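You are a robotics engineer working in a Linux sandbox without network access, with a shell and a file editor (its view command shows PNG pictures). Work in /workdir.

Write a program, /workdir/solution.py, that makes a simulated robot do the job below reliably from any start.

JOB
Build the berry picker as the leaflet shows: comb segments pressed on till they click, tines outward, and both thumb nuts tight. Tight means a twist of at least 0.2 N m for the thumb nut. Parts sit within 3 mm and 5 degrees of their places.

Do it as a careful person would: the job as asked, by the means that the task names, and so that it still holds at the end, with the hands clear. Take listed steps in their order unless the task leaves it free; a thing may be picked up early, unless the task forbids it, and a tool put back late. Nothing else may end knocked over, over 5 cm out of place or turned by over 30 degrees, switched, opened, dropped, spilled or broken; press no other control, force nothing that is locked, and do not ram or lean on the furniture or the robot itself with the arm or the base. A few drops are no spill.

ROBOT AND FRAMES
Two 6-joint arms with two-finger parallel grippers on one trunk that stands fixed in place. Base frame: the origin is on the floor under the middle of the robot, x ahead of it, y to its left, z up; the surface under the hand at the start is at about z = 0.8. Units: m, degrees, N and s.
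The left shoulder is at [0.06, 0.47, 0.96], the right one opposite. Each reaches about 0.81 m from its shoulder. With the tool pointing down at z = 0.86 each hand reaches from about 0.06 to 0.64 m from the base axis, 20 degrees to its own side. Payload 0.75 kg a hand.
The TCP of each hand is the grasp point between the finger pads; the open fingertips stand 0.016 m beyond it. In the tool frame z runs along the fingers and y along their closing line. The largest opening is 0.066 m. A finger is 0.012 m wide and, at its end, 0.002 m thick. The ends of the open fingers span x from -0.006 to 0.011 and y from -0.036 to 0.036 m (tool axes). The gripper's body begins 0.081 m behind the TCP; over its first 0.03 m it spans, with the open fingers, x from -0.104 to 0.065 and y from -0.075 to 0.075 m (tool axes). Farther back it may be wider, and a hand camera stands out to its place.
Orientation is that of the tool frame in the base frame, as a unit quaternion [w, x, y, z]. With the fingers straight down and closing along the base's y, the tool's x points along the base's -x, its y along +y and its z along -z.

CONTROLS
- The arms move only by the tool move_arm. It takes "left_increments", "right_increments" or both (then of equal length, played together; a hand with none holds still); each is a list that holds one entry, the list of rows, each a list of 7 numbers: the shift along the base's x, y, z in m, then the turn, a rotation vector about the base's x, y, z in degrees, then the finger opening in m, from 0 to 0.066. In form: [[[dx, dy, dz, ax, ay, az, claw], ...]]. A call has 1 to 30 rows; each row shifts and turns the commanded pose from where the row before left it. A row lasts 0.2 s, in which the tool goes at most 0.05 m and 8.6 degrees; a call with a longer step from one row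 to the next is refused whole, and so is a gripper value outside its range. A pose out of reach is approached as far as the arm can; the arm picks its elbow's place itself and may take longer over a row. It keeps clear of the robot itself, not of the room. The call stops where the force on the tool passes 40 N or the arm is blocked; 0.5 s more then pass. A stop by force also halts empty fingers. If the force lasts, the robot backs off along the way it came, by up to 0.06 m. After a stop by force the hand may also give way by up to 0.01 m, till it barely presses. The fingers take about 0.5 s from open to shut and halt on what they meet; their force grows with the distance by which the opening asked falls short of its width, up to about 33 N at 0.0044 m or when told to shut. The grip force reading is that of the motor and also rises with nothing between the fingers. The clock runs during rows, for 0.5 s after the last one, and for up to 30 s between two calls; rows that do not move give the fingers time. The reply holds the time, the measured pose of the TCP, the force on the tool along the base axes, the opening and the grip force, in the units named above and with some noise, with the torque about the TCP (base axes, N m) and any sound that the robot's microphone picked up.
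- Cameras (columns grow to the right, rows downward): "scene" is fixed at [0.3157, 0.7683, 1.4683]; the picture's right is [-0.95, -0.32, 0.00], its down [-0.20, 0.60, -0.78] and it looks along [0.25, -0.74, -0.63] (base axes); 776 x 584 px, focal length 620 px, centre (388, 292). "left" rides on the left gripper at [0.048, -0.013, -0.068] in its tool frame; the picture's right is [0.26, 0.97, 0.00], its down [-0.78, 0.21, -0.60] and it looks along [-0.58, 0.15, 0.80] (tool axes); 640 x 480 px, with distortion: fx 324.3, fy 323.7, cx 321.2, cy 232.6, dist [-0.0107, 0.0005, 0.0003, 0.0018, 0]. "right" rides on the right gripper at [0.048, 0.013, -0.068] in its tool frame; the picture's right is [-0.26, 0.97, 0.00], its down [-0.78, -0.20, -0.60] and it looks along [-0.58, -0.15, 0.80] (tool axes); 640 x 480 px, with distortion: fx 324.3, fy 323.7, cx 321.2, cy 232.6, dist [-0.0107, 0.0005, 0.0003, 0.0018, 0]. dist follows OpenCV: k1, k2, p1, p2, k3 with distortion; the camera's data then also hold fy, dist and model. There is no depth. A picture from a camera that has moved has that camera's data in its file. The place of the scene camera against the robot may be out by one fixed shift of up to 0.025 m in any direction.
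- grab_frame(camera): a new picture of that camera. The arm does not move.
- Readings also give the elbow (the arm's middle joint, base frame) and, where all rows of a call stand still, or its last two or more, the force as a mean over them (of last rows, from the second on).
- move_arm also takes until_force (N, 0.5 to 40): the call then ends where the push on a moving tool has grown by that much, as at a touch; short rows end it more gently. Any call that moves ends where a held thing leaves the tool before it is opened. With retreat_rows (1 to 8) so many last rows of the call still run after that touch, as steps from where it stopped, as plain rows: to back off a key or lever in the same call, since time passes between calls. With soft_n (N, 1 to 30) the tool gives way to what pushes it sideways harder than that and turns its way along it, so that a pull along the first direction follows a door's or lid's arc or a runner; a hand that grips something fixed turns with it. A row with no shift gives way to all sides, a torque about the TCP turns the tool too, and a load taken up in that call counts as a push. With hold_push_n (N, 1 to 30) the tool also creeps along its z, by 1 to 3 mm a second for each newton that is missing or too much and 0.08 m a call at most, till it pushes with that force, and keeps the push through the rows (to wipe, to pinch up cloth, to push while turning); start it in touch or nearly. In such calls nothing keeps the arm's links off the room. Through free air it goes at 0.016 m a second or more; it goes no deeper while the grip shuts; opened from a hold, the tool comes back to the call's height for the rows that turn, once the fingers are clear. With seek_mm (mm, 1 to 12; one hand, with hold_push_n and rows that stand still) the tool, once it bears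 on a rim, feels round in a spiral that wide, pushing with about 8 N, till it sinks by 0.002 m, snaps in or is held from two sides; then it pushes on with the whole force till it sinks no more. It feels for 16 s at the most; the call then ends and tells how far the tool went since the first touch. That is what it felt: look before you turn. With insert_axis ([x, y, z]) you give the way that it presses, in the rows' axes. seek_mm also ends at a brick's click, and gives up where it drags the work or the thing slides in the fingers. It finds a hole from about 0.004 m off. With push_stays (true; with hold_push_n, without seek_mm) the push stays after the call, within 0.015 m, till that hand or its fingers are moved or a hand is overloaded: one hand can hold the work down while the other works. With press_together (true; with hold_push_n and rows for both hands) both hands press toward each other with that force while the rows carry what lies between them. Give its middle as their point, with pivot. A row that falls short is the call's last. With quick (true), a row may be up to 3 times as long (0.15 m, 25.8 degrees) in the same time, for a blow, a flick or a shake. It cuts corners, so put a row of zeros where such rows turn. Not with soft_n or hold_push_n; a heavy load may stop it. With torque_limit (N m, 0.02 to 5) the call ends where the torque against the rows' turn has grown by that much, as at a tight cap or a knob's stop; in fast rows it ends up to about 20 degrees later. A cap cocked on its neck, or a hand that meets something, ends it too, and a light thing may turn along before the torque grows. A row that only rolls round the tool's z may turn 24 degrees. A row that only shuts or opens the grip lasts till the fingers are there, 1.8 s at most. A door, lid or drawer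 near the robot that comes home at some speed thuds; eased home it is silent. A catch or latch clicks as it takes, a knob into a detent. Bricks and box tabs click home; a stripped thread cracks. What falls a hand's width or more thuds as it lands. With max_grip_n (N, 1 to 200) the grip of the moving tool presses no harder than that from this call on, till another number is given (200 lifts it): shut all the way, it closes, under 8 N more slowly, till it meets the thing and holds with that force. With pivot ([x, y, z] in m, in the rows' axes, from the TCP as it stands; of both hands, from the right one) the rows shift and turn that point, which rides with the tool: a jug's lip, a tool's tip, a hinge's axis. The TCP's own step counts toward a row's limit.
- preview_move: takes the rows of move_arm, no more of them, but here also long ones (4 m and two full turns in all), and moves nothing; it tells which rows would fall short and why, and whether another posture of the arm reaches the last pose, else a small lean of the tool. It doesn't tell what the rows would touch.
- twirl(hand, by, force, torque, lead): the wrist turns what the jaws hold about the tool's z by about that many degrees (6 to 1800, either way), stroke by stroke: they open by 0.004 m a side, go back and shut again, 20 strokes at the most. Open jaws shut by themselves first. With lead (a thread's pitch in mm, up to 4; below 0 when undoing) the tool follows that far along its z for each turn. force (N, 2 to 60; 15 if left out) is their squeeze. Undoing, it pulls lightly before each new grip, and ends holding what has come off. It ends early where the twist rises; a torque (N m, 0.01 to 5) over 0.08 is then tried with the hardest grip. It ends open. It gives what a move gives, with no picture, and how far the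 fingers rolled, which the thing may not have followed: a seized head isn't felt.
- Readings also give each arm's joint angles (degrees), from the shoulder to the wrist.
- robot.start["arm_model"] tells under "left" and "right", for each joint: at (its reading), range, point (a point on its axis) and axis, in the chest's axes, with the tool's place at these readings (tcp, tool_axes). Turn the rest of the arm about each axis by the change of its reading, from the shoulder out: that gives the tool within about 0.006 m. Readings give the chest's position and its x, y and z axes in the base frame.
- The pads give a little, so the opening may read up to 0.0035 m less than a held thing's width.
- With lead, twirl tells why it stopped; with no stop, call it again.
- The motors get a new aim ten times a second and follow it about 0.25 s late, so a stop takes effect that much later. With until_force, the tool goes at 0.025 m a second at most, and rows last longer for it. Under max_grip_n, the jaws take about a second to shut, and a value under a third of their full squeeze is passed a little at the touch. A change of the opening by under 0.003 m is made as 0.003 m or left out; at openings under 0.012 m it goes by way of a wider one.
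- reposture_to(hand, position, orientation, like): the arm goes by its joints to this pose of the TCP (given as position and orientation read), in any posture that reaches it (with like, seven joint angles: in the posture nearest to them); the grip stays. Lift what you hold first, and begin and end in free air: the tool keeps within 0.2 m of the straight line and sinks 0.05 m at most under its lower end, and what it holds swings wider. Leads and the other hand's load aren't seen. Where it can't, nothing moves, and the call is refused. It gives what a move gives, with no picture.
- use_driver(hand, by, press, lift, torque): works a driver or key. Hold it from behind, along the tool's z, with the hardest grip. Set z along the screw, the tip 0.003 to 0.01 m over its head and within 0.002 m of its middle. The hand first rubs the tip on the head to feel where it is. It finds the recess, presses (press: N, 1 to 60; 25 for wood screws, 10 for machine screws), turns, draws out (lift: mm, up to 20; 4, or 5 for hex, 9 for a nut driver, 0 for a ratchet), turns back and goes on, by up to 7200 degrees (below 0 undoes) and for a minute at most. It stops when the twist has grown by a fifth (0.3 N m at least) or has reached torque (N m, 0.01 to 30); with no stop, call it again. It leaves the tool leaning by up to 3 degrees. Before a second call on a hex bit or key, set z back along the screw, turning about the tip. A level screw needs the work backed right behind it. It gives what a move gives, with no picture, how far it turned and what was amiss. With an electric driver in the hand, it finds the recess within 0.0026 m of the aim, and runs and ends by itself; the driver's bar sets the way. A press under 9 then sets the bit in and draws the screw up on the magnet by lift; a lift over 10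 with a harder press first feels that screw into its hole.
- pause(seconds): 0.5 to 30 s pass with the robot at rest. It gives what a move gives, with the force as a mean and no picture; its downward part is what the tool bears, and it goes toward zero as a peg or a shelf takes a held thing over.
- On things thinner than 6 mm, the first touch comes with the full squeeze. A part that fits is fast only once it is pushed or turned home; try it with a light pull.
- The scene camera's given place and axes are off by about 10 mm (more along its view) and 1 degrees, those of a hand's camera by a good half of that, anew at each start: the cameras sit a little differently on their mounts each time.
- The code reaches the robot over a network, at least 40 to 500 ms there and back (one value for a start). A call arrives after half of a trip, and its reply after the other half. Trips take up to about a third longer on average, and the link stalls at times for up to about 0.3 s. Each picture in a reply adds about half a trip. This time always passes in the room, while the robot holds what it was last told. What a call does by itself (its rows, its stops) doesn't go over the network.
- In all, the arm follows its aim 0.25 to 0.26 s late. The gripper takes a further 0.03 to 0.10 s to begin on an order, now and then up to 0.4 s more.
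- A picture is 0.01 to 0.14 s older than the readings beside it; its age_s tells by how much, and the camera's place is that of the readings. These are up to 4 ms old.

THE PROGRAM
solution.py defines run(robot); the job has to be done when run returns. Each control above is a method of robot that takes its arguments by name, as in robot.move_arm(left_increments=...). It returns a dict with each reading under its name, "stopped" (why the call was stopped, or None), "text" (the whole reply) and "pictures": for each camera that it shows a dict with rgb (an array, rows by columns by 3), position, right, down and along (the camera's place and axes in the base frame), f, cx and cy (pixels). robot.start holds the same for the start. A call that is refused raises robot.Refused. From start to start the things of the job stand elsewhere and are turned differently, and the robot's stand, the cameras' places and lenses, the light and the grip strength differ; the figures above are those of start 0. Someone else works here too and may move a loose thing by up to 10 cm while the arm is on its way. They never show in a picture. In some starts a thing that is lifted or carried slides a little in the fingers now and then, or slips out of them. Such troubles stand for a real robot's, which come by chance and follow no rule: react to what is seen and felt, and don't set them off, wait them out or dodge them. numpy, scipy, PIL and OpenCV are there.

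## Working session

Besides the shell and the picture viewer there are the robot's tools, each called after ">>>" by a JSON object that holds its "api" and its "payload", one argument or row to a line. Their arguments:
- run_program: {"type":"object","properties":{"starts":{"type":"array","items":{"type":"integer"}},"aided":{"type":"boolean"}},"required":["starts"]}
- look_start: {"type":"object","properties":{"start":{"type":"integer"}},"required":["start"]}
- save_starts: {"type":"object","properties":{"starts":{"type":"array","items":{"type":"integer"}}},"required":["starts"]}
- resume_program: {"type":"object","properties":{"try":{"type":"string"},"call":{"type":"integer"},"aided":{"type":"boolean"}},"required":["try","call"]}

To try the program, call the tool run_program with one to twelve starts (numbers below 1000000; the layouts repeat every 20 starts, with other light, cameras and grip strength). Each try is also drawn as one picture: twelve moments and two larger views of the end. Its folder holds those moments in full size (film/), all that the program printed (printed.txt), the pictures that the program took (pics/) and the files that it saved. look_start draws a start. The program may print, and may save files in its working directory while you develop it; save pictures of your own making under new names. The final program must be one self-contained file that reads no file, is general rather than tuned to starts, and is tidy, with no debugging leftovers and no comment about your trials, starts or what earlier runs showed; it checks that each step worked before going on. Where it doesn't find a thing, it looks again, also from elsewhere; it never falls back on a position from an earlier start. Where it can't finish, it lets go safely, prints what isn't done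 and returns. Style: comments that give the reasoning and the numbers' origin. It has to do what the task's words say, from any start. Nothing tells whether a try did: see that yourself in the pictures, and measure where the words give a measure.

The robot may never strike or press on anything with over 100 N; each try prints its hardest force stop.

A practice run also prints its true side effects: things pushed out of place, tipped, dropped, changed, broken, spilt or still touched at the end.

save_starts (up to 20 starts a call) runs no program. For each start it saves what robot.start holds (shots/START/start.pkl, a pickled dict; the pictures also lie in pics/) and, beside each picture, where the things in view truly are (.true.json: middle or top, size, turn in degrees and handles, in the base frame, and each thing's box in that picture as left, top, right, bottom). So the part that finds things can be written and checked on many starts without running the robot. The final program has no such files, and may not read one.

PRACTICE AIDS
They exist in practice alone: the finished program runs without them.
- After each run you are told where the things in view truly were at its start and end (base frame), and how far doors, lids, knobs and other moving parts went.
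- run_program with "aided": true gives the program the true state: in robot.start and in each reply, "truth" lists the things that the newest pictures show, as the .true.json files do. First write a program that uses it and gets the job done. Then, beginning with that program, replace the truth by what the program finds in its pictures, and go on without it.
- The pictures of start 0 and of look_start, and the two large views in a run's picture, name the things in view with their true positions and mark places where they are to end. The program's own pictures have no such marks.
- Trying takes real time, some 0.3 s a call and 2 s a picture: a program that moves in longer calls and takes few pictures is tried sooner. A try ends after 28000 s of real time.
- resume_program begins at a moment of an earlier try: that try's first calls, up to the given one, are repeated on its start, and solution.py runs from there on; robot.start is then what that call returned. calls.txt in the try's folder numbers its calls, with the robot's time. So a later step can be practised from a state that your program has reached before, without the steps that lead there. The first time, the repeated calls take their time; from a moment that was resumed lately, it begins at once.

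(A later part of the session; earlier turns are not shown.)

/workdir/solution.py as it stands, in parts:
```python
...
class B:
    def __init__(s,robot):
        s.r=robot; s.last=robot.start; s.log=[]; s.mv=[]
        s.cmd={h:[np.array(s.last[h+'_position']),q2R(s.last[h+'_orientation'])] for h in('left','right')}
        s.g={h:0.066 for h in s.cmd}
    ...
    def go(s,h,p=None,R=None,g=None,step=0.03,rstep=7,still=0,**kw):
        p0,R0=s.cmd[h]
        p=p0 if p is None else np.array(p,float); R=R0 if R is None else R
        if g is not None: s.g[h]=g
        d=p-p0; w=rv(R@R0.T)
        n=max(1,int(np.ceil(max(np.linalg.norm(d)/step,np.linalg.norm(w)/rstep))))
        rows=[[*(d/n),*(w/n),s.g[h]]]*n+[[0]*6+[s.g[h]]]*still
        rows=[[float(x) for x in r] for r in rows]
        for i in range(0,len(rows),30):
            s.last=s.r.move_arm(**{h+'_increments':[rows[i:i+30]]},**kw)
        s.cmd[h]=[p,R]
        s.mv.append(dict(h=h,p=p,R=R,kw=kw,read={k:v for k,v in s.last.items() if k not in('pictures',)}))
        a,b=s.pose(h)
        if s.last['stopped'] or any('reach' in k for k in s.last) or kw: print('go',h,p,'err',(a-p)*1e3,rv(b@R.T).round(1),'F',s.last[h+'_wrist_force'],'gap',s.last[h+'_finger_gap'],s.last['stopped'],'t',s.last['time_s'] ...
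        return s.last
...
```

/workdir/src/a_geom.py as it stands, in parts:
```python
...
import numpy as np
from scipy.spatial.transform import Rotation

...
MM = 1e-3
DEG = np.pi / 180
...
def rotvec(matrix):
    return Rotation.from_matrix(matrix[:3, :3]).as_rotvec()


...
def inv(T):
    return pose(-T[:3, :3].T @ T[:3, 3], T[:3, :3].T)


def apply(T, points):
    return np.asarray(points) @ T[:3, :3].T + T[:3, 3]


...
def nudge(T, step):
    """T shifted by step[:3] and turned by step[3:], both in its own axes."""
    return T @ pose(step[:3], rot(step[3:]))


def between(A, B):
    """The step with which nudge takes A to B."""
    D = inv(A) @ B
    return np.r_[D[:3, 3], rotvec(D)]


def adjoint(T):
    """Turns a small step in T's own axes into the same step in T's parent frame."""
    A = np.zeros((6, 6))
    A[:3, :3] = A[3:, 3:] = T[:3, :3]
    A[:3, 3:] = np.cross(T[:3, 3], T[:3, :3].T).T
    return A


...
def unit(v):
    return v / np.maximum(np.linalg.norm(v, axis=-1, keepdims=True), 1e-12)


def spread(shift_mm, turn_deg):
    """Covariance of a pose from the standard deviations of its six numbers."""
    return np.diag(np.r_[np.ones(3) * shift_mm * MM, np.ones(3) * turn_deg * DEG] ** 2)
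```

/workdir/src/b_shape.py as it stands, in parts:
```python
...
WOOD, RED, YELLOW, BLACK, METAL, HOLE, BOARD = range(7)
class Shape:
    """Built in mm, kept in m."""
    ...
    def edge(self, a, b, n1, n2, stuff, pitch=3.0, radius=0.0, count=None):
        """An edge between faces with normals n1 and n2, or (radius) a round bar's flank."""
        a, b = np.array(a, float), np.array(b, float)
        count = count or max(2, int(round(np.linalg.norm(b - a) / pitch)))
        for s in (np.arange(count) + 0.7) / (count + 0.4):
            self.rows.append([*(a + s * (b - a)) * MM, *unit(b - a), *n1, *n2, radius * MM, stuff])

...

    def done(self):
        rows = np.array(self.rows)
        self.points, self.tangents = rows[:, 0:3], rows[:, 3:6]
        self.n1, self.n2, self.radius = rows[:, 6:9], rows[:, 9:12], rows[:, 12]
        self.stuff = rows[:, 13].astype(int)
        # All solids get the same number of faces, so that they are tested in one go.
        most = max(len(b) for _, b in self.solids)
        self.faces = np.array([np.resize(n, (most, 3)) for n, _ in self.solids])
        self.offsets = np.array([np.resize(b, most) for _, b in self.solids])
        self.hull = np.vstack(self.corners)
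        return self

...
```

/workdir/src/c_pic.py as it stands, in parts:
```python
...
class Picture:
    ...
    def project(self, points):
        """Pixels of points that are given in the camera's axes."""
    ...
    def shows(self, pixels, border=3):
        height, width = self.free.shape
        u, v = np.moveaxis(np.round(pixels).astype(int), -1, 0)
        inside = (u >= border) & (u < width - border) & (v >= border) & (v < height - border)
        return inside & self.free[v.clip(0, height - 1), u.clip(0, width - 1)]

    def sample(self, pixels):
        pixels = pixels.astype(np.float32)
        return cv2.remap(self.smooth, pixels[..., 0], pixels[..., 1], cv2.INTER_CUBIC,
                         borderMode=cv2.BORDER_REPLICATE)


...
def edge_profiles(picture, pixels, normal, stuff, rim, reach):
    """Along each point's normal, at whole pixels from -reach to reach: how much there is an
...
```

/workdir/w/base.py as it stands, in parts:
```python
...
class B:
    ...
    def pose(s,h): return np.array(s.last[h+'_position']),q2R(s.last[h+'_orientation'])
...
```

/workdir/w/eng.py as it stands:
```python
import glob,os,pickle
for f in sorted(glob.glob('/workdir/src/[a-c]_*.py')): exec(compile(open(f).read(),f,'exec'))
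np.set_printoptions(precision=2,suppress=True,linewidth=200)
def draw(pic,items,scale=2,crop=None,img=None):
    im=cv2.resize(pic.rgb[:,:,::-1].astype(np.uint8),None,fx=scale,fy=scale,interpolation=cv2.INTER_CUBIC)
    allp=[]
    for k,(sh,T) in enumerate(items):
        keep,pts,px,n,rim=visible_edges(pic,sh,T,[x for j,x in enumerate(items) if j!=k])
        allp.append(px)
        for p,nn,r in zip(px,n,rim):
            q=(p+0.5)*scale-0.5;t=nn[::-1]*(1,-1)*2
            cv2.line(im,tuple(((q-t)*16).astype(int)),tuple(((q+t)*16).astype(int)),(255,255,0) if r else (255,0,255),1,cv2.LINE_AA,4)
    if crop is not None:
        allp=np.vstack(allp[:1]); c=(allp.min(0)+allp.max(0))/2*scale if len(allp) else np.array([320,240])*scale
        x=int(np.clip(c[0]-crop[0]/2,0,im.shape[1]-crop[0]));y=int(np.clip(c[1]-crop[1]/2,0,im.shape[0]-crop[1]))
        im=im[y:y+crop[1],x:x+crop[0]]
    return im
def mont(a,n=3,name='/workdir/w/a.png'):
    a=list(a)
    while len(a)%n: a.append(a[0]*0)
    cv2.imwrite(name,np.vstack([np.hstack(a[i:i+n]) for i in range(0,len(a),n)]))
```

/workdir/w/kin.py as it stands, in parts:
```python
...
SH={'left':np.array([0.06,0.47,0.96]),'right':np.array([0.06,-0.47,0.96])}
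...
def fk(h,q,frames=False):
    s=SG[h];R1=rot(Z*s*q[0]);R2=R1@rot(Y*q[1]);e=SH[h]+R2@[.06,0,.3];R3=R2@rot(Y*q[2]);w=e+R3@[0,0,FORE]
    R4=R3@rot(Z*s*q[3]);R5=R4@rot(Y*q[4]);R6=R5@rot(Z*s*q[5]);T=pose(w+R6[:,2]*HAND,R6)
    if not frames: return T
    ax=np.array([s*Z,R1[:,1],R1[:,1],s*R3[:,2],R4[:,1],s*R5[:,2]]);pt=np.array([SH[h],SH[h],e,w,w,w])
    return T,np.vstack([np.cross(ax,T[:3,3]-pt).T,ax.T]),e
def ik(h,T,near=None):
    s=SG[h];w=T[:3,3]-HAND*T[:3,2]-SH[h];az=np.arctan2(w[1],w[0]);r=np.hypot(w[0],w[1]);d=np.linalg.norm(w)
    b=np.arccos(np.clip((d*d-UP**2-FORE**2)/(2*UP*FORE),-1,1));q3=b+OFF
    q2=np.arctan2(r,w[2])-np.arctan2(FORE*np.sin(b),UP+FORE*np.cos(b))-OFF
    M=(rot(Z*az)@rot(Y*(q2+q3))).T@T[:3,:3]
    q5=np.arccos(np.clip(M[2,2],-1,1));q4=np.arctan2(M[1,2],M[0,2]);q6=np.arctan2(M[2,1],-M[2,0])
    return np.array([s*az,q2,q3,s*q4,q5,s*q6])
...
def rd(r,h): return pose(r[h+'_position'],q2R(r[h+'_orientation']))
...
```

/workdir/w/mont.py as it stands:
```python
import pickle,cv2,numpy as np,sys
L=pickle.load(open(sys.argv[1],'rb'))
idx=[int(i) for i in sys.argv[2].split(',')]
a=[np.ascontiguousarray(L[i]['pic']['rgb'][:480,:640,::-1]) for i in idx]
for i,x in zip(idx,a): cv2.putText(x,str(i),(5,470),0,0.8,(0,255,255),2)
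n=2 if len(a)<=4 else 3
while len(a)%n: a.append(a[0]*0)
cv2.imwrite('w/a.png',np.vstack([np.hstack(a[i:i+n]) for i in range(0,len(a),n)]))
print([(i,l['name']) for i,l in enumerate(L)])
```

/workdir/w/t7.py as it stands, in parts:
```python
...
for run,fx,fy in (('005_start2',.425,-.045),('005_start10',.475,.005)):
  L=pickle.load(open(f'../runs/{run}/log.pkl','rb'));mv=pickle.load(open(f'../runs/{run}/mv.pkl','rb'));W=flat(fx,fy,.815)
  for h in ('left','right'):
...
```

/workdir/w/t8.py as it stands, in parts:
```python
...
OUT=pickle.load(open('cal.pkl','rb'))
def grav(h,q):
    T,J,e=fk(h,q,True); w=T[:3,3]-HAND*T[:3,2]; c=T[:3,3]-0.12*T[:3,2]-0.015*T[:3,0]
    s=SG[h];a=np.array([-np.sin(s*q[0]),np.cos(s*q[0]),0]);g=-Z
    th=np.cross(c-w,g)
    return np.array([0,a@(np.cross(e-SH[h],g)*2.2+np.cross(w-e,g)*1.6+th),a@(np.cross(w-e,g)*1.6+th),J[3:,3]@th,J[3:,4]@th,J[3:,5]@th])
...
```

```bash
cd /workdir/w; cat > t9.py <<'E'
from t8 import *
for run in ('005_start2','005_start10','004_start7'):
  if run=='004_start7': continue
  mvs=pickle.load(open(f'../runs/{run}/mv.pkl','rb'))
  for h in ('left','right'):
    mv=[m for m in mvs if m['h']==h]
    Q=np.array([ik(h,rd(m['read'],h)) for m in mv]);G=np.array([grav(h,q) for q in Q]);dq=np.diff(Q,axis=0,prepend=Q[:1])
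    big=np.arange(len(Q))<24
    # direction at the end of the straight move
    S=np.zeros_like(Q)
    for i in range(1,len(Q)):
        A,B=pose(mv[i-1]['p'],mv[i-1]['R']),pose(mv[i]['p'],mv[i]['R'])
        mid=pose(A[:3,3]*.15+B[:3,3]*.85,rot(rotvec(B@inv(A))*.85)@A[:3,:3])
        d=ik(h,B)-ik(h,mid)
        S[i]=np.sign(d)*(abs(d)>1.0*DEG) if big[i] else np.sign(dq[i])*(abs(dq[i])>0.2*DEG)
    def res(x,raw=False):
        C=np.array([ik(h,pose(m['p']+x[:3]*MM,m['R']@rot(x[3:6]*DEG))) for m in mv])
        e=(C-Q)/DEG-(x[6:12]*S+x[12:18]*G+x[18:24]*S*abs(G)+x[24:30])
        return e if raw else np.r_[(e*abs(S)).ravel(),x[12:24]*.02,x[24:]*.2]
    r=least_squares(res,np.zeros(30));e=res(r.x,True)
    s0=pickle.load(open(f'../shots/{run.split("start")[1]}/start.pkl','rb'));T0=rd(s0,h)
    print(run,h,'start cmd',T0[:3,3]*1e3+r.x[:3],rotvec(T0[:3,:3]@rot(r.x[3:6]*DEG)@np.diag([-1,1,-1]))/DEG);print(r.x.reshape(5,6))
    for nm,sel in(('big',big),('small',~big)): print(nm,np.array([np.sqrt((e[sel&(S[:,j]!=0),j]**2).mean()) for j in range(6)]),np.array([(e*S)[sel&(S[:,j]!=0),j].mean() for j in range(6)]))
print(G.mean(0),G.std(0))
E
python3 t9.py; python3 - <<'E'
import pickle,cv2,numpy as np
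L=pickle.load(open('/workdir/runs/005_start2/log.pkl','rb'))
print([(i,l['read'][l['cam']+'_finger_gap'],l['read'][l['cam']+'_gripper_force']) for i,l in enumerate(L) if l['name']=='fingers'])
E
cd ..; python3 w/mont.py runs/005_start2/log.pkl 21,22,24,25,27,53 >/dev/null; python3 -c "
import cv2,numpy as np
a=cv2.imread('/workdir/w/a.png');cv2.imwrite('/workdir/w/a.png',((a/255.)**.6*255).astype(np.uint8))"
```

```text
005_start2 left start cmd [ 267.19  111.9  1068.65] [ 0.34 -0.07 -0.15]
[[ -0.21  -0.7    4.75   1.03  -0.76  -0.08]
 [  0.22   0.26  -7.08   0.17  -0.08   0.36]
 [  0.    -1.3   -0.24  -7.24 -12.27  15.75]
 [ -0.     0.52  15.48  -4.8   11.03   7.56]
 [ -0.1    0.49  -0.95   0.04   0.11  -0.  ]]
big [0.17 0.14 0.37 0.17 0.29 0.2 ] [-0.08  0.04 -0.01  0.04 -0.06  0.02]
small [0.08 0.13 0.19 0.12 0.19 0.13] [ 0.06 -0.03  0.   -0.03  0.02 -0.01]
005_start2 right start cmd [ 297.6  -192.58 1102.33] [0.13 0.1  0.34]
[[-0.7  -0.68  8.33 -1.04 -0.7  -0.23]
 [ 0.32  0.16  2.4   0.19  0.13  0.28]
 [ 0.   -0.98 -2.1  -1.7  -3.53 -2.2 ]
 [-0.    0.57 -3.94 -1.82 -2.81 -6.89]
 [ 0.03 -0.41  0.53  0.15  0.22 -0.  ]]
big [0.15 0.16 0.28 0.15 0.23 0.2 ] [-0.07 -0.07 -0.08  0.01 -0.06  0.02]
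small [0.14 0.1  0.17 0.12 0.17 0.18] [ 0.06  0.04  0.02 -0.01  0.02 -0.01]
005_start10 left start cmd [ 276.09   85.32 1102.55] [ 0.1  -0.06 -0.05]
[[-1.31  1.22  7.45  1.05 -0.75 -0.18]
 [ 0.29  0.22 -0.03  0.14  0.03  0.36]
 [-0.   -1.3  -3.31 -6.72 -5.36 12.35]
 [ 0.    0.61  1.11 -0.88  3.17  2.07]
 [-0.21  0.11  0.99  0.    0.08  0.  ]]
big [0.13 0.15 0.22 0.12 0.24 0.24] [-0.06 -0.    0.03  0.01  0.02  0.03]
small [0.11 0.13 0.2  0.13 0.22 0.16] [ 0.05  0.   -0.01 -0.01 -0.   -0.01]
005_start10 right start cmd [ 296.41 -188.93 1116.16] [ 0.   -0.02 -0.19]
[[ -1.29   2.17   6.96  -0.92  -0.94  -0.27]
 [  0.26   0.16   0.55   0.07   0.18   0.4 ]
 [  0.    -1.17  -1.65  -6.45 -14.7   -0.21]
 [  0.     0.66  -0.11   1.58  -6.89   7.74]
 [  0.1    0.02  -0.02  -0.1    0.23   0.  ]]
big [0.14 0.16 0.34 0.15 0.24 0.17] [-0.07 -0.01  0.    0.01  0.02  0.03]
small [0.08 0.09 0.18 0.12 0.18 0.17] [ 0.04  0.01 -0.   -0.01 -0.   -0.02]
[0.   0.84 0.49 0.   0.02 0.  ] [0.   0.08 0.   0.01 0.01 0.  ]
[(22, 0.0502, 0.0), (23, 0.035, 0.0), (24, 0.0261, 0.0), (25, 0.0182, 0.1), (26, 0.0119, 0.1), (27, 0.0, 24.9), (50, 0.0502, 0.0), (51, 0.035, 0.0), (52, 0.0261, 0.1), (53, 0.0182, 0.0), (54, 0.0119, 0.0), (55, 0.0, 24.4)]
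```

View /workdir/w/a.png

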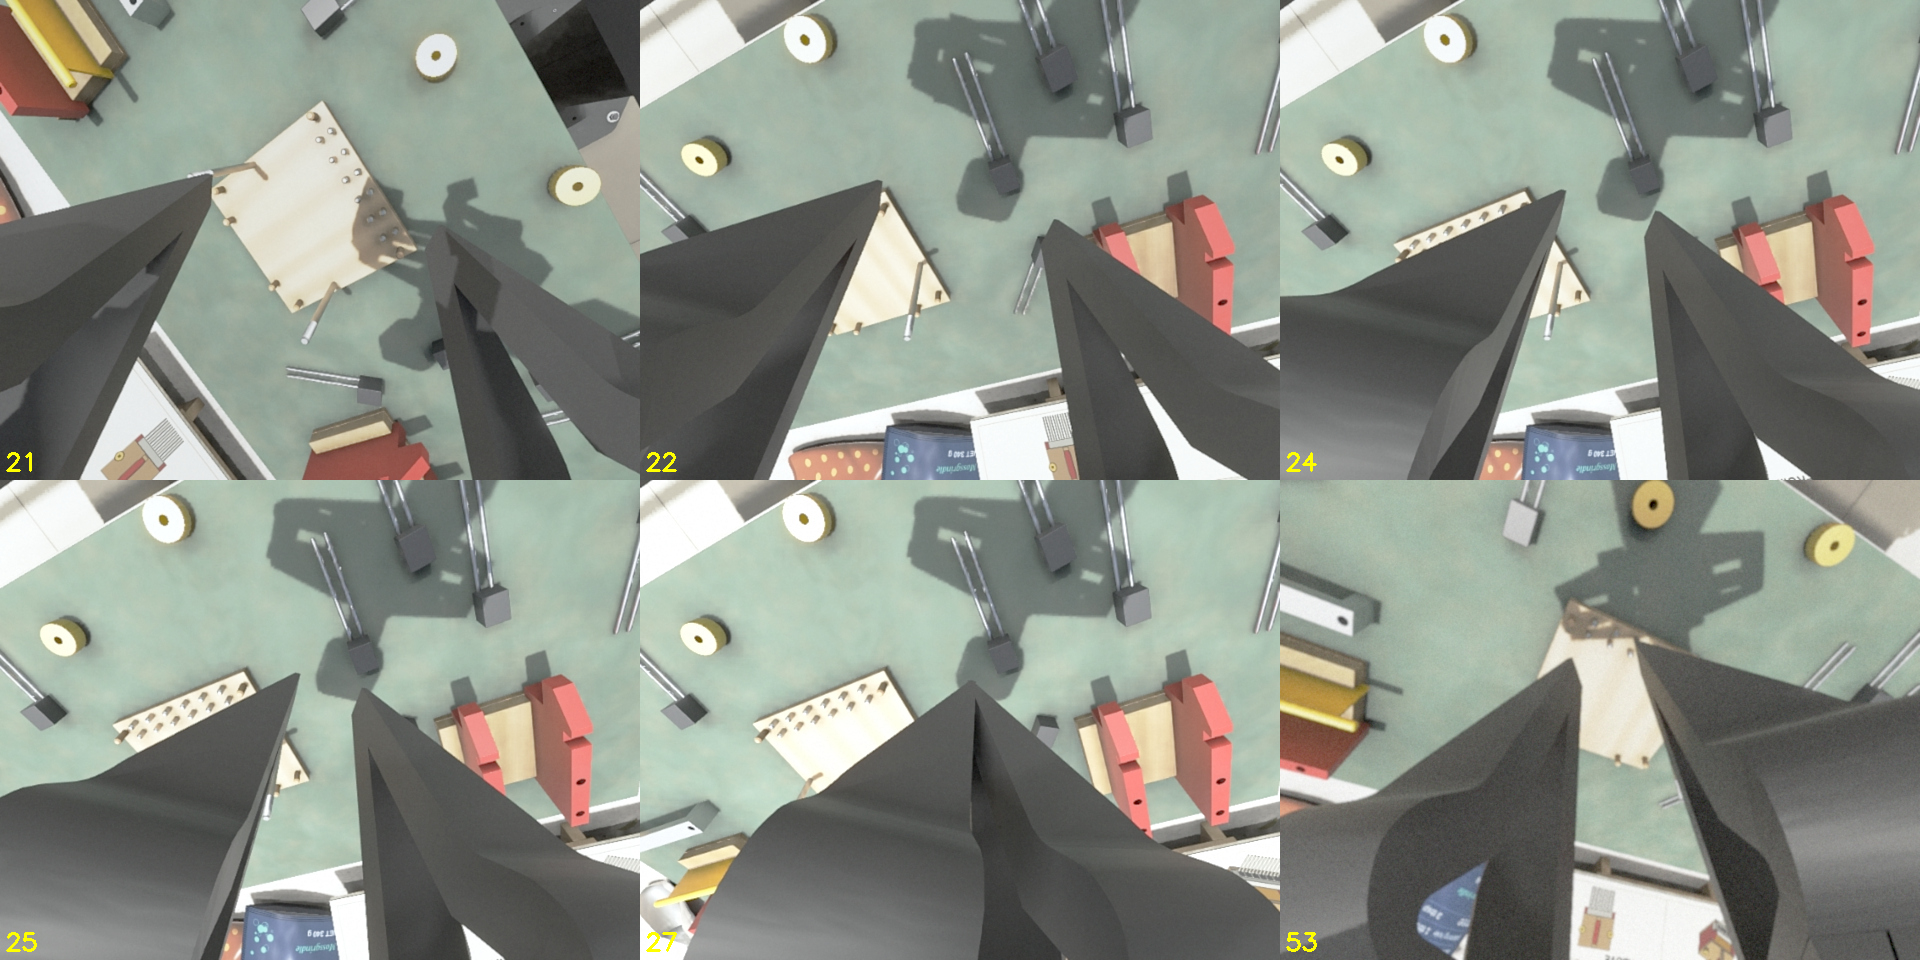

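```bash
cd /workdir/w; cat > t10.py <<'E'
from kin import *
from scipy.optimize import least_squares
from t8 import OUT
MO={}
for (run,h),D in OUT.items():
    Q=[ik(h,d['tcp']) for d in D];sc=np.r_[[MM]*3,[DEG]*3]
    m0=nudge(inv(D[0]['tcp'])@D[0]['told'],np.mean([between(inv(D[0]['tcp'])@D[0]['told'],inv(d['tcp'])@d['told']) for d in D],0))
    def res(x):
        x=x.reshape(3,6);o=[]
        for d,q in zip(D,Q):
            T=fk(h,q+x[0]*DEG);mount=inv(d['tcp'])@d['told']
            cam=pose(SH[h])@nudge(np.eye(4),x[2]*sc)@pose(-SH[h])@T@nudge(mount,x[1]*sc)
            o.append(between(inv(cam)@d['W'],d['T'])/sc/[.25,.25,.35,.13,.13,.06])
        return np.r_[np.ravel(o),(x/np.array([[2]*6,[6]*3+[.5]*3,[3]*3+[.5]*3])).ravel()]
    r=least_squares(res,np.zeros(18));C=np.linalg.inv(r.jac.T@r.jac)[6:12,6:12]*np.outer(sc,sc)
    MO[run,h]=(nudge(m0,r.x[6:12]*sc),C);print(run,h,m0[:3,3]*1e3,MO[run,h][0][:3,3]*1e3,r.x.reshape(3,6).ravel(),np.sqrt(np.diag(C))/sc)
    print(m0[:3,:3].T.round(4).tolist())
pickle.dump(MO,open('mounts.pkl','wb'))
L=pickle.load(open('../runs/005_start2/log.pkl','rb'));M=MO['005_start2','left'][0];p=Picture(L[22]['pic'])
def tri(obs,s):
    def res(x): return np.ravel([p.project(apply(inv(M),np.array([x[0],s*(g/2+x[1]),x[2]])*MM))-uv for g,uv in obs])
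    r=least_squares(res,[0,0,10]);return r.x,r.fun
print(tri([(66,(211,172)),(50.2,(241,180)),(26.1,(285,190)),(18.2,(299,193))],-1))
print(tri([(66,(442,228)),(50.2,(416,219)),(26.1,(378,211)),(18.2,(363,208))],1))
print(tri([(66,(430,256)),(50.2,(401,246)),(26.1,(365,238)),(18.2,(352,234))],1))
im=[((L[i]['pic']['rgb'][150:330,180:480,::-1]/255.)**.55*255).astype(np.uint8) for i in (21,24)]
L2=pickle.load(open('../runs/005_start10/log.pkl','rb'))
im+=[((L2[i]['pic']['rgb'][100:280,180:480,::-1]/255.)**.55*255).astype(np.uint8) for i in (22,52)]
mont([cv2.resize(i,None,fx=2.5,fy=2.5,interpolation=cv2.INTER_CUBIC) for i in im],2)
E
python3 t10.py
```

```text
005_start2 left [ 47.05 -12.5  -67.61] [ 53.64 -15.03 -63.  ] [-0.5   0.56  0.01  1.6   1.76  1.6  -0.76 -8.39 -0.49 -0.18  0.1  -0.06  5.9   0.61  0.08 -0.26 -0.39  0.03] [0.49 0.19 0.28 0.03 0.29 0.39]
[[0.2554, 0.9668, -0.0006], [-0.7761, 0.2047, -0.5965], [-0.5766, 0.1528, 0.8026]]
005_start2 right [ 47.77  12.48 -68.06] [ 47.62   9.6  -67.07] [-0.23 -0.51  0.03  0.78  0.71  0.14 -2.75  0.12  1.32 -0.31  0.23  0.21  2.41 -0.31  1.28 -0.37  0.43 -0.01] [0.44 0.2  0.23 0.03 0.29 0.39]
[[-0.2564, 0.9666, -0.0002], [-0.7749, -0.2057, -0.5977], [-0.5777, -0.1531, 0.8017]]
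005_start10 left [ 46.75 -12.36 -67.16] [ 57.8  -11.55 -78.74] [ -0.32   0.04  -0.01   1.11   2.07   1.7    3.6   -1.51 -15.55  -0.67   0.26   0.02   6.99   1.12   0.44   0.05   0.04   0.02] [0.52 0.19 0.27 0.03 0.29 0.39]
[[0.2547, 0.967, 0.0002], [-0.7763, 0.2046, -0.5963], [-0.5767, 0.1517, 0.8028]]
005_start10 right [ 47.7   12.38 -68.06] [ 57.08  19.48 -76.65] [  0.91  -0.4    0.36  -2.56  -0.39  -6.78   4.45  -3.62 -13.39   0.34   0.58  -0.16   1.1    1.36   0.49  -0.36   0.09   0.06] [0.54 0.19 0.29 0.03 0.29 0.39]
[[-0.2572, 0.9664, -0.0002], [-0.7755, -0.2066, -0.5966], [-0.5766, -0.1533, 0.8025]]
(array([ 8.93,  0.21, 15.  ]), array([-0.03,  0.79, -0.13, -0.39,  0.03, -0.32,  0.13, -0.1 ]))
(array([ 9.9 , -0.27, 12.99]), array([-0.09, -1.86,  0.7 ,  1.37, -1.1 ,  0.26,  0.49,  0.2 ]))
(array([ 2.26, -1.65,  9.58]), array([-1.21, -3.61,  2.79,  1.05, -0.64,  0.64, -0.92,  1.81]))
```

View /workdir/w/a.png

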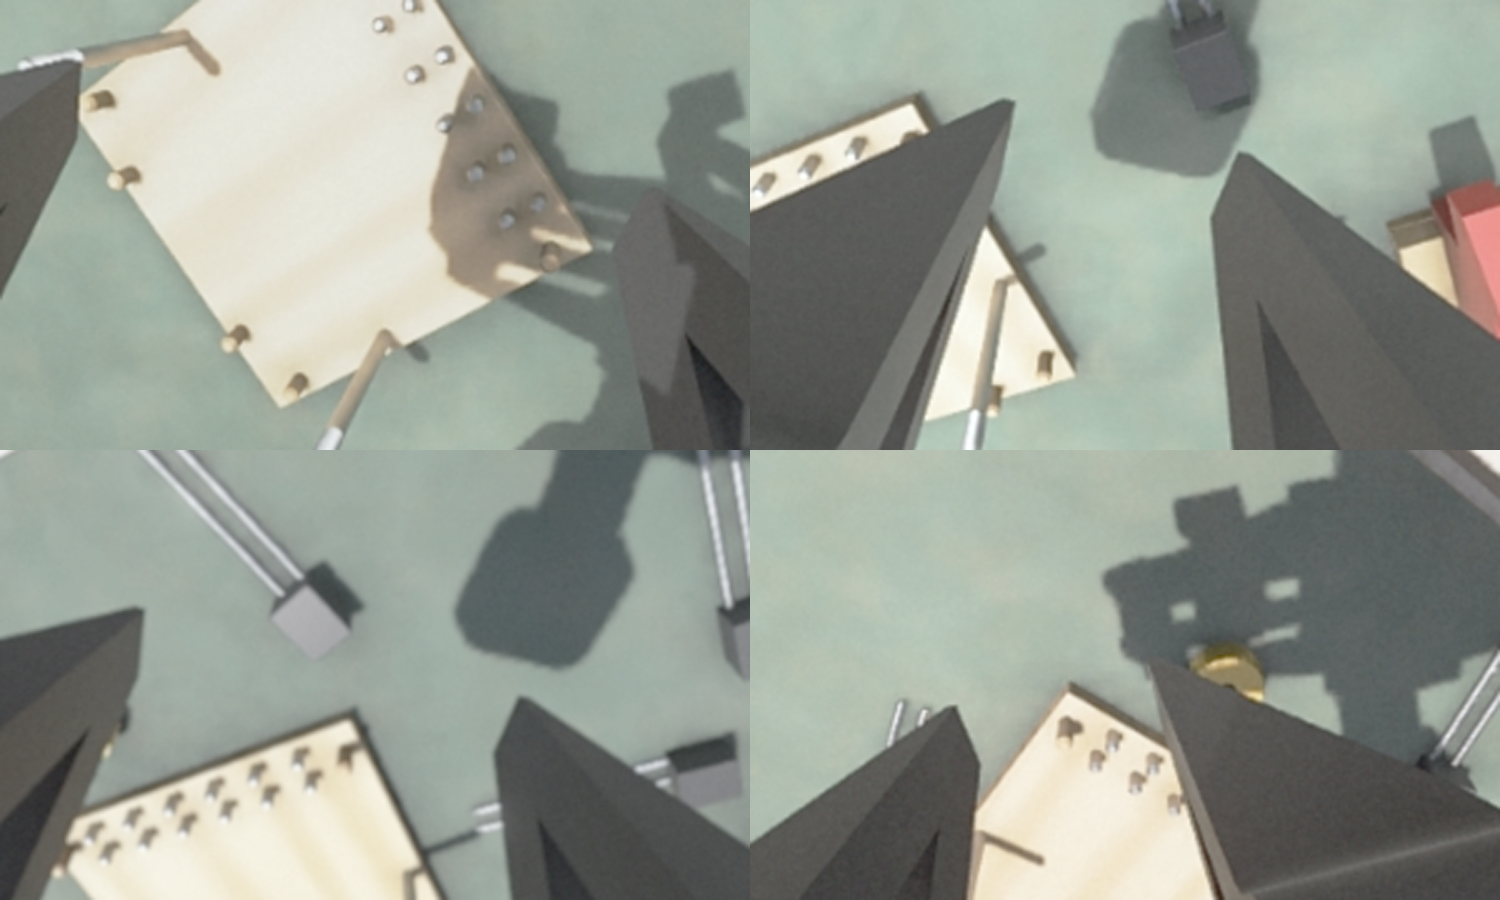

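```bash
cd /workdir/src; python3 - <<'E'
s=open('b_shape.py').read()
s=s.replace('''    def done(self):''','''    def lump(self, corners, stuff, pitch=3.0):
        """The convex body round some corners."""
        corners = np.array(corners, float)
        hull = ConvexHull(corners)
        normals = hull.equations[:, :3]
        for i, k in itertools.product(range(len(normals)), range(3)):
            j = hull.neighbors[i, k]
            if i < j and normals[i] @ normals[j] < 0.95:
                self.edge(*corners[np.delete(hull.simplices[i], k)], normals[i], normals[j], stuff, pitch)
        self.solids.append((normals, -hull.equations[:, 3] * MM))
        self.corners.append(corners * MM)

    def done(self):''')
open('b_shape.py','w').write(s)
s=open('a_geom.py').read()
s=s.replace("from scipy.spatial.transform","from scipy.spatial import ConvexHull\nfrom scipy.spatial.transform")
open('a_geom.py','w').write(s)
E
cd ../w; cat > t11.py <<'E'
from kin import *
from scipy.optimize import least_squares
MO=pickle.load(open('mounts.pkl','rb'));sc=np.r_[[MM]*3,[DEG]*3]
names='x0 x1 z0 z1 ty a0 a1 b1 by ay tx'.split();P0=np.array([-3,8.5,15.5,15.5,2,-12,17,15,16,0,0.])
def segs(P,g,s):
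    x0,x1,z0,z1,ty,a0,a1,b1,by,ay,tx=P
    V=dict(A=(x0,0,z0),B=(x1,0,z1),C=(x1+tx,ty,z1),a=(a0,ay,-25),b=(a1,ay,-25),c=(b1,by,-25))
    V={k:np.array([v[0],s*(v[1]+g/2),v[2]])*MM for k,v in V.items()}
    return [(V['A'],V['a'],14),(V['A'],V['B'],6),(V['B'],V['C'],2),(V['C'],V['c'],14),(V['B'],V['b'],8)]
def pts(P,g):
    o=[];t=[]
    for s in(-1,1):
        for a,b,n in segs(P,g,s):
            for u in (np.arange(n)+.5)/n: o.append(a+(b-a)*u);t.append(unit(b-a))
    return np.array(o),np.array(t)
V=[];keys=list(MO)
for k,(run,h) in enumerate(keys):
    L=pickle.load(open(f'../runs/{run}/log.pkl','rb'));LL=[l for l in L if l['cam']==h]
    for l in LL[18:27]: V.append((k,Picture(l['pic']),l['read'][h+'_finger_gap']*1e3))
x=np.r_[P0,np.zeros(24)]
def T_(x,k): return inv(nudge(MO[keys[k]][0],x[11+6*k:17+6*k]*sc))
crease=np.tile(np.r_[np.zeros(36),np.ones(8)],2)>0
for w in (14,10,8,6,4,3,2,1.5,1,1):
    obs=[]
    for k,p,g in V:
        o,t=pts(x[:11],g);T=T_(x,k);px=p.project(apply(T,o));n=unit(p.project(apply(T,o+t*2e-4))-px)[:,::-1]*(1,-1)
        worth,where=edge_profiles(p,px,n,np.full(len(px),METAL),np.ones(len(px),bool),int(2.5*w)+1)
        st=np.arange(worth.shape[1])-worth.shape[1]//2
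        dark=np.minimum(*[p.sample(px[:,None]+n[:,None]*(st+e)[:,None]).max(-1) for e in(-3,3)])<75
        sh=worth*dark*np.exp(-.5*(where/w)**2);j=sh.argmax(1);i=np.arange(len(j))
        obs.append((px+n*where[i,j][:,None],n,np.sqrt(sh[i,j])*p.shows(px)*np.where(crease,.0 if w>2 else 1,1)))
    def res(x):
        r=[((p.project(apply(T_(x,k),pts(x[:11],g)[0]))-q)*n).sum(1)*ww/max(w,2)*.5 for (k,p,g),(q,n,ww) in zip(V,obs)]
        return np.r_[np.concatenate(r),(x[:11]-P0)/6,np.concatenate([np.linalg.solve(np.linalg.cholesky(MO[keys[k]][1]+spread(.3,.05)),x[11+6*k:17+6*k]*sc) for k in range(4)])]
    r=least_squares(res,x,max_nfev=4);x=r.x
print(dict(zip(names,x[:11].round(2).tolist())));print(x[11:].reshape(4,6),np.mean([o[2]**2 for o in obs]))
pickle.dump({keys[k]:inv(T_(x,k)) for k in range(4)},open('mounts2.pkl','wb'))
out=[]
for k,p,g in (V[3],V[7],V[9+6],V[18+2],V[27+3],V[27+8]):
    im=((p.rgb[:,:,::-1]/255)**.55*255).astype(np.uint8).copy()
    for q in p.project(apply(T_(x,k),pts(x[:11],g)[0])): cv2.circle(im,tuple((q*16).astype(int)),24,(0,0,255),-1,cv2.LINE_AA,4)
    out.append(im[100:])
mont(out,3)
E
python3 t11.py
```

```text
{'x0': -1.73, 'x1': 8.31, 'z0': 15.88, 'z1': 16.09, 'ty': 1.6, 'a0': -16.42, 'a1': 16.36, 'b1': 16.57, 'by': 19.66, 'ay': 4.14, 'tx': -0.04}
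[[ 0.39 -0.02  0.23  0.01 -0.33  0.44]
 [-0.2  -0.02 -0.33 -0.    0.23 -0.32]
 [ 0.4  -0.09  0.37  0.   -0.19  0.25]
 [-0.21  0.14 -0.25 -0.01  0.03 -0.03]] 0.7840851693820889
```

View /workdir/w/a.png

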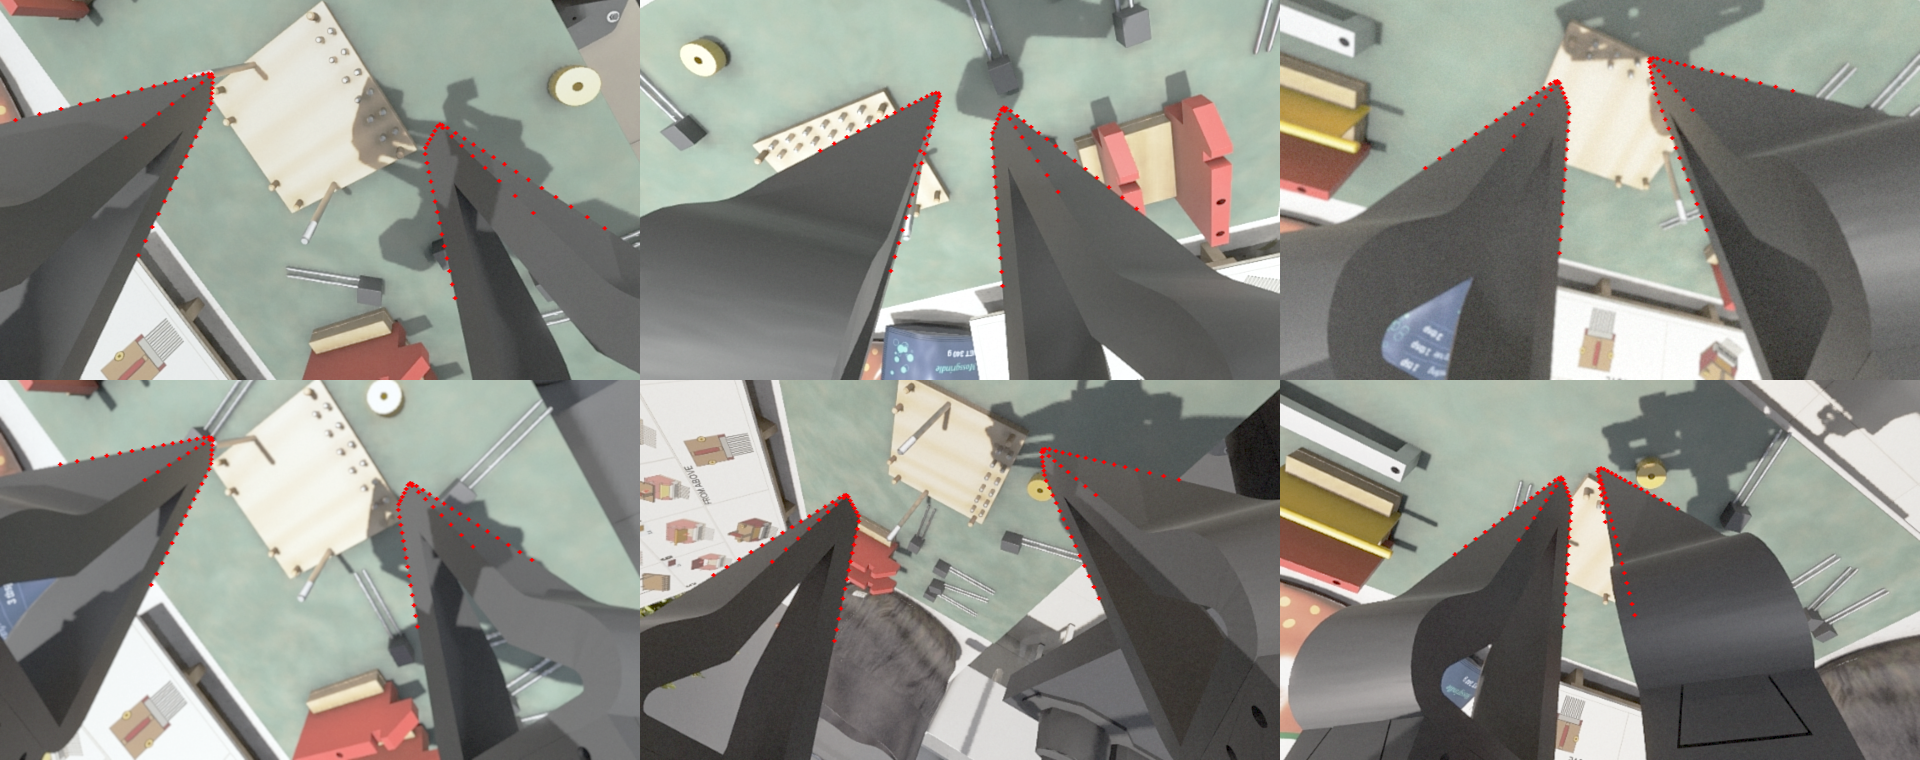

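```bash
cd /workdir
cat > src/d_arm.py <<'E'

# ---------------------------------------------------------------------------
# The arms. Joints are (waist, shoulder, elbow, forearm roll, wrist pitch, tool roll).
# ---------------------------------------------------------------------------
UPPER = np.array([0.06, 0.0, 0.3])      # shoulder to elbow at rest, from arm_model
FOREARM, HAND = 0.3, 0.1998             # elbow to wrist, wrist to TCP
DOWN = np.diag([-1.0, 1.0, -1.0])       # the tool pointing down, its camera toward the robot
TIP = np.array([3.3, 0, 16]) * MM       # middle of the fingertips' edge in the tool frame
OPEN = 0.066
# A joint stays put till its aim leads it by this much (friction over stiffness), and a joint
# that bears weight hangs behind its aim; both were measured by stepping the arms to and fro.
BAND = np.array([0.34, 0.66, 0.58, 0.17, 0.14, 0.36]) * DEG
# What is unknown about an arm before it has seen anything: six joint zeros, the camera's place
# on the hand, the shoulder's place. Standard deviations, after the figures in the manual.
ARM_DOUBT = np.r_[np.array([1, 1, 1, 2.5, 2.5, 4]) * DEG, [7 * MM] * 3, [0.6 * DEG] * 3,
                  [4 * MM] * 3, [0.4 * DEG] * 3]


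def finger_pieces(gap):
    """Corners (mm, tool frame) of the fingers' blades and of their thick roots."""
    blade = [(x, y, 16) for x in (-1.7, 8.3) for y in (0, 1.6)]
    neck = [(x, y, -25) for x in (-16.4, 16.4) for y in (4.1, 19.7)]
    root = [(x, y, z) for x, z in ((-23, -34), (23, -32), (-27, -46), (27, -44), (-25, -81), (25, -81))
            for y in (3, 30 if z > -40 else 38)]
    return [(np.array(piece) + (0, gap / MM / 2, 0)) * (1, side, 1)
            for piece in (blade + neck, neck + root) for side in (-1, 1)]


def make_blades(gap):
    s = Shape()
    for piece in finger_pieces(gap)[:2]:
        s.lump(piece, BLACK, pitch=1.5)
    return s.done()


class Arm:
    def __init__(self, robot, name):
        self.robot, self.name = robot, name
        self.sign = -1 if name == 'left' else 1
        start = robot.start
        self.shoulder = np.add(start['chest position'], start['arm_model'][name]['point'][1])
        self.errors = np.zeros(18)
        self.grip = OPEN
        self.take_readings(start)
        self.aim = self.q + self.sag(self.q)
        self.mount = inv(self.chain(self.q)) @ Picture(start['pictures'][name]).told

    # ----- kinematics -----
    def chain(self, q, axes=False):
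        """The tool's pose for joint angles q as the motors reckon it (and its Jacobian)."""
        waist = rot(Z * self.sign * q[0])
        upper = waist @ rot(Y * q[1])
        fore = upper @ rot(Y * q[2])
        wrist = fore @ rot(Z * self.sign * q[3]) @ rot(Y * q[4])
        elbow_at = self.shoulder + upper @ UPPER
        wrist_at = elbow_at + fore[:, 2] * FOREARM
        T = pose(wrist_at + wrist[:, 2] * HAND, wrist @ rot(Z * self.sign * q[5]))
        if not axes:
            return T
        turns = np.array([self.sign * Z, waist[:, 1], waist[:, 1], self.sign * fore[:, 2],
                          wrist[:, 1], self.sign * wrist[:, 2]])
        pivots = np.array([self.shoulder, self.shoulder, elbow_at, wrist_at, wrist_at, wrist_at])
        return T, np.c_[np.cross(turns, T[:3, 3] - pivots), turns].T, pivots

    def solve(self, T):
        """The inverse of chain, elbow up; T may be a stack of poses."""
        w = T[..., :3, 3] - HAND * T[..., :3, 2] - self.shoulder
        upper, crank = np.linalg.norm(UPPER), np.arctan2(UPPER[0], UPPER[2])
        heading = np.arctan2(w[..., 1], w[..., 0])
        bend = np.arccos(np.clip(((w ** 2).sum(-1) - upper ** 2 - FOREARM ** 2) / (2 * upper * FOREARM), -1, 1))
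        lift = (np.arctan2(np.hypot(w[..., 0], w[..., 1]), w[..., 2])
                - np.arctan2(FOREARM * np.sin(bend), upper + FOREARM * np.cos(bend)))
        fore = Rotation.from_euler('ZY', np.stack([heading, lift + bend], -1).reshape(-1, 2)).as_matrix()
        M = np.swapaxes(fore, 1, 2).reshape(T[..., :3, :3].shape) @ T[..., :3, :3]
        return np.stack([self.sign * heading, lift - crank, bend + crank,
                         self.sign * np.arctan2(M[..., 1, 2], M[..., 0, 2]),
                         np.arccos(np.clip(M[..., 2, 2], -1, 1)),
                         self.sign * np.arctan2(M[..., 2, 1], -M[..., 2, 0])], -1)

    def footing(self, errors):
        return nudge(pose(self.shoulder), errors[12:]) @ pose(-self.shoulder)

    def tool_at(self, q, errors=None):
        """Where the tool truly is when the motors read q."""
        errors = self.errors if errors is None else errors
        return self.footing(errors) @ self.chain(q + errors[:6])

    def lens(self, errors=None):
        """Where the camera truly is in the tool frame."""
        return nudge(self.mount, (self.errors if errors is None else errors)[6:12])

    def joints_for(self, T):
        return self.solve(inv(self.footing(self.errors)) @ T) - self.errors[:6]

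    @property
    def tool(self):
        return self.tool_at(self.q)

    def sag(self, q):
        """By how much the aim has to lead the joints to carry the arm's own weight."""
        return np.array([0, -0.4 * np.sin(q[1] + 0.2) - 0.3, -1.0 * np.sin(q[1] + q[2]), 0, 0, 0]) * DEG

    # ----- moving -----
    def take_readings(self, reply):
        w, x, y, z = reply[self.name + '_orientation']
        self.q = self.solve(pose(reply[self.name + '_position'], Rotation.from_quat([x, y, z, w]).as_matrix()))
        self.gap = reply[self.name + '_finger_gap']
        self.force = np.array(reply[self.name + '_wrist_force'])
        self.reply = reply

    def send(self, aims, **options):
        """Sends joint aims as rows; tells whether all of them were played."""
        poses = [self.chain(q) for q in [self.aim, *aims]]
        rows = [[*(b[:3, 3] - a[:3, 3]), *rotvec(b @ inv(a)) / DEG, self.grip] for a, b in zip(poses, poses[1:])]
        rows = np.round(rows, 6).tolist()
        self.sounds = ''
        for i in range(0, len(rows), 30):
            reply = self.robot.move_arm(**{self.name + '_increments': [rows[i:i + 30]]}, **options)
            self.take_readings(reply)
            if reply['stopped'] or any('out of reach' in key for key in reply):
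                self.aim = self.q + self.sag(self.q)
                return False
        self.aim = np.array(aims[-1])
        return True

    # ----- seeing -----
    def photo(self):
        picture = Picture(self.robot.grab_frame(camera=self.name)['pictures'][self.name])
        picture.q, picture.gap = self.solve(picture.told @ inv(self.mount)), self.gap
        self.q = picture.q
        self.mask_fingers(picture)
        return picture

    def mask_fingers(self, picture, margin=3):
        mask = np.zeros(picture.free.shape, np.uint8)
        for piece in finger_pieces(picture.gap):
            # Points all over the piece, as some of its corners lie behind the lens.
            share = np.linspace(0, 1, 9)[:, None, None, None]
            points = apply(inv(self.lens()), (piece * share + piece[:, None] * (1 - share)).reshape(-1, 3) * MM)
            points = points[points[:, 2] > 6 * MM]
            pixels = points[:, :2] / points[:, 2:] * picture.f + picture.centre
            cv2.fillConvexPoly(mask, cv2.convexHull(np.round(pixels).astype(np.int32)), 1)
        picture.free = cv2.dilate(mask, np.ones((2 * margin + 1,) * 2, np.uint8)) == 0

E
cd w; sed -i 's/\[a-c\]_/[a-x]_/' eng.py; cat > t12.py <<'E'
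from eng import *
MO=pickle.load(open('mounts2.pkl','rb'));out=[]
class R: pass
for (run,h),idx in zip(MO,([24,27],[53],[26],[50,54])):
    L=pickle.load(open(f'../runs/{run}/log.pkl','rb'));r=R();r.start=pickle.load(open(f'../shots/{run.split("start")[1]}/start.pkl','rb'))
    a=Arm(r,h);m=a.mount.copy()
    for i in idx:
        p=Picture(L[i]['pic']);p.gap=L[i]['read'][h+'_finger_gap']
        A=adjoint(inv(inv(m)));C=A@np.diag(ARM_DOUBT[6:12]**2)@A.T
        f=fit(p,make_blades(p.gap),inv(m),C);f=fit(p,make_blades(p.gap),f.T,C*.1)
        print(run,h,p.gap,f.score,f.count,between(MO[run,h],inv(f.T))*np.r_[[1e3]*3,[57.3]*3])
        a.errors[6:12]=between(m,MO[run,h]);a.mask_fingers(p,0)
        im=((p.rgb[:,:,::-1]/255)**.55*255).astype(np.uint8).copy();cv2.drawContours(im,cv2.findContours((~p.free).astype(np.uint8),cv2.RETR_LIST,1)[0],-1,(0,0,255));out.append(cv2.resize(im[100:],None,fx=.75,fy=.75))
mont(out,3)
E
python3 t12.py
```

```text
005_start2 left 0.0261 0.4689064244843498 320 [ 0.73  0.4  -0.3   0.29 -0.46  0.21]
005_start2 left 0.0 0.22454380171208962 264 [-2.04  0.29 -3.65  0.47  1.06 -0.9 ]
005_start2 right 0.0182 0.4678300136021326 320 [-0.58  1.05 -2.31  0.3   0.34 -0.24]
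005_start10 left 0.012 0.4459881252184351 320 [ 0.26 -0.16  2.85  0.28 -0.18  0.11]
005_start10 right 0.05 0.4608556540078824 320 [-0.4   0.29 -0.12  0.15  0.22 -0.02]
005_start10 right 0.012 0.5058529076119073 284 [-0.55  0.46 -0.93  0.17  0.31 -0.26]
```

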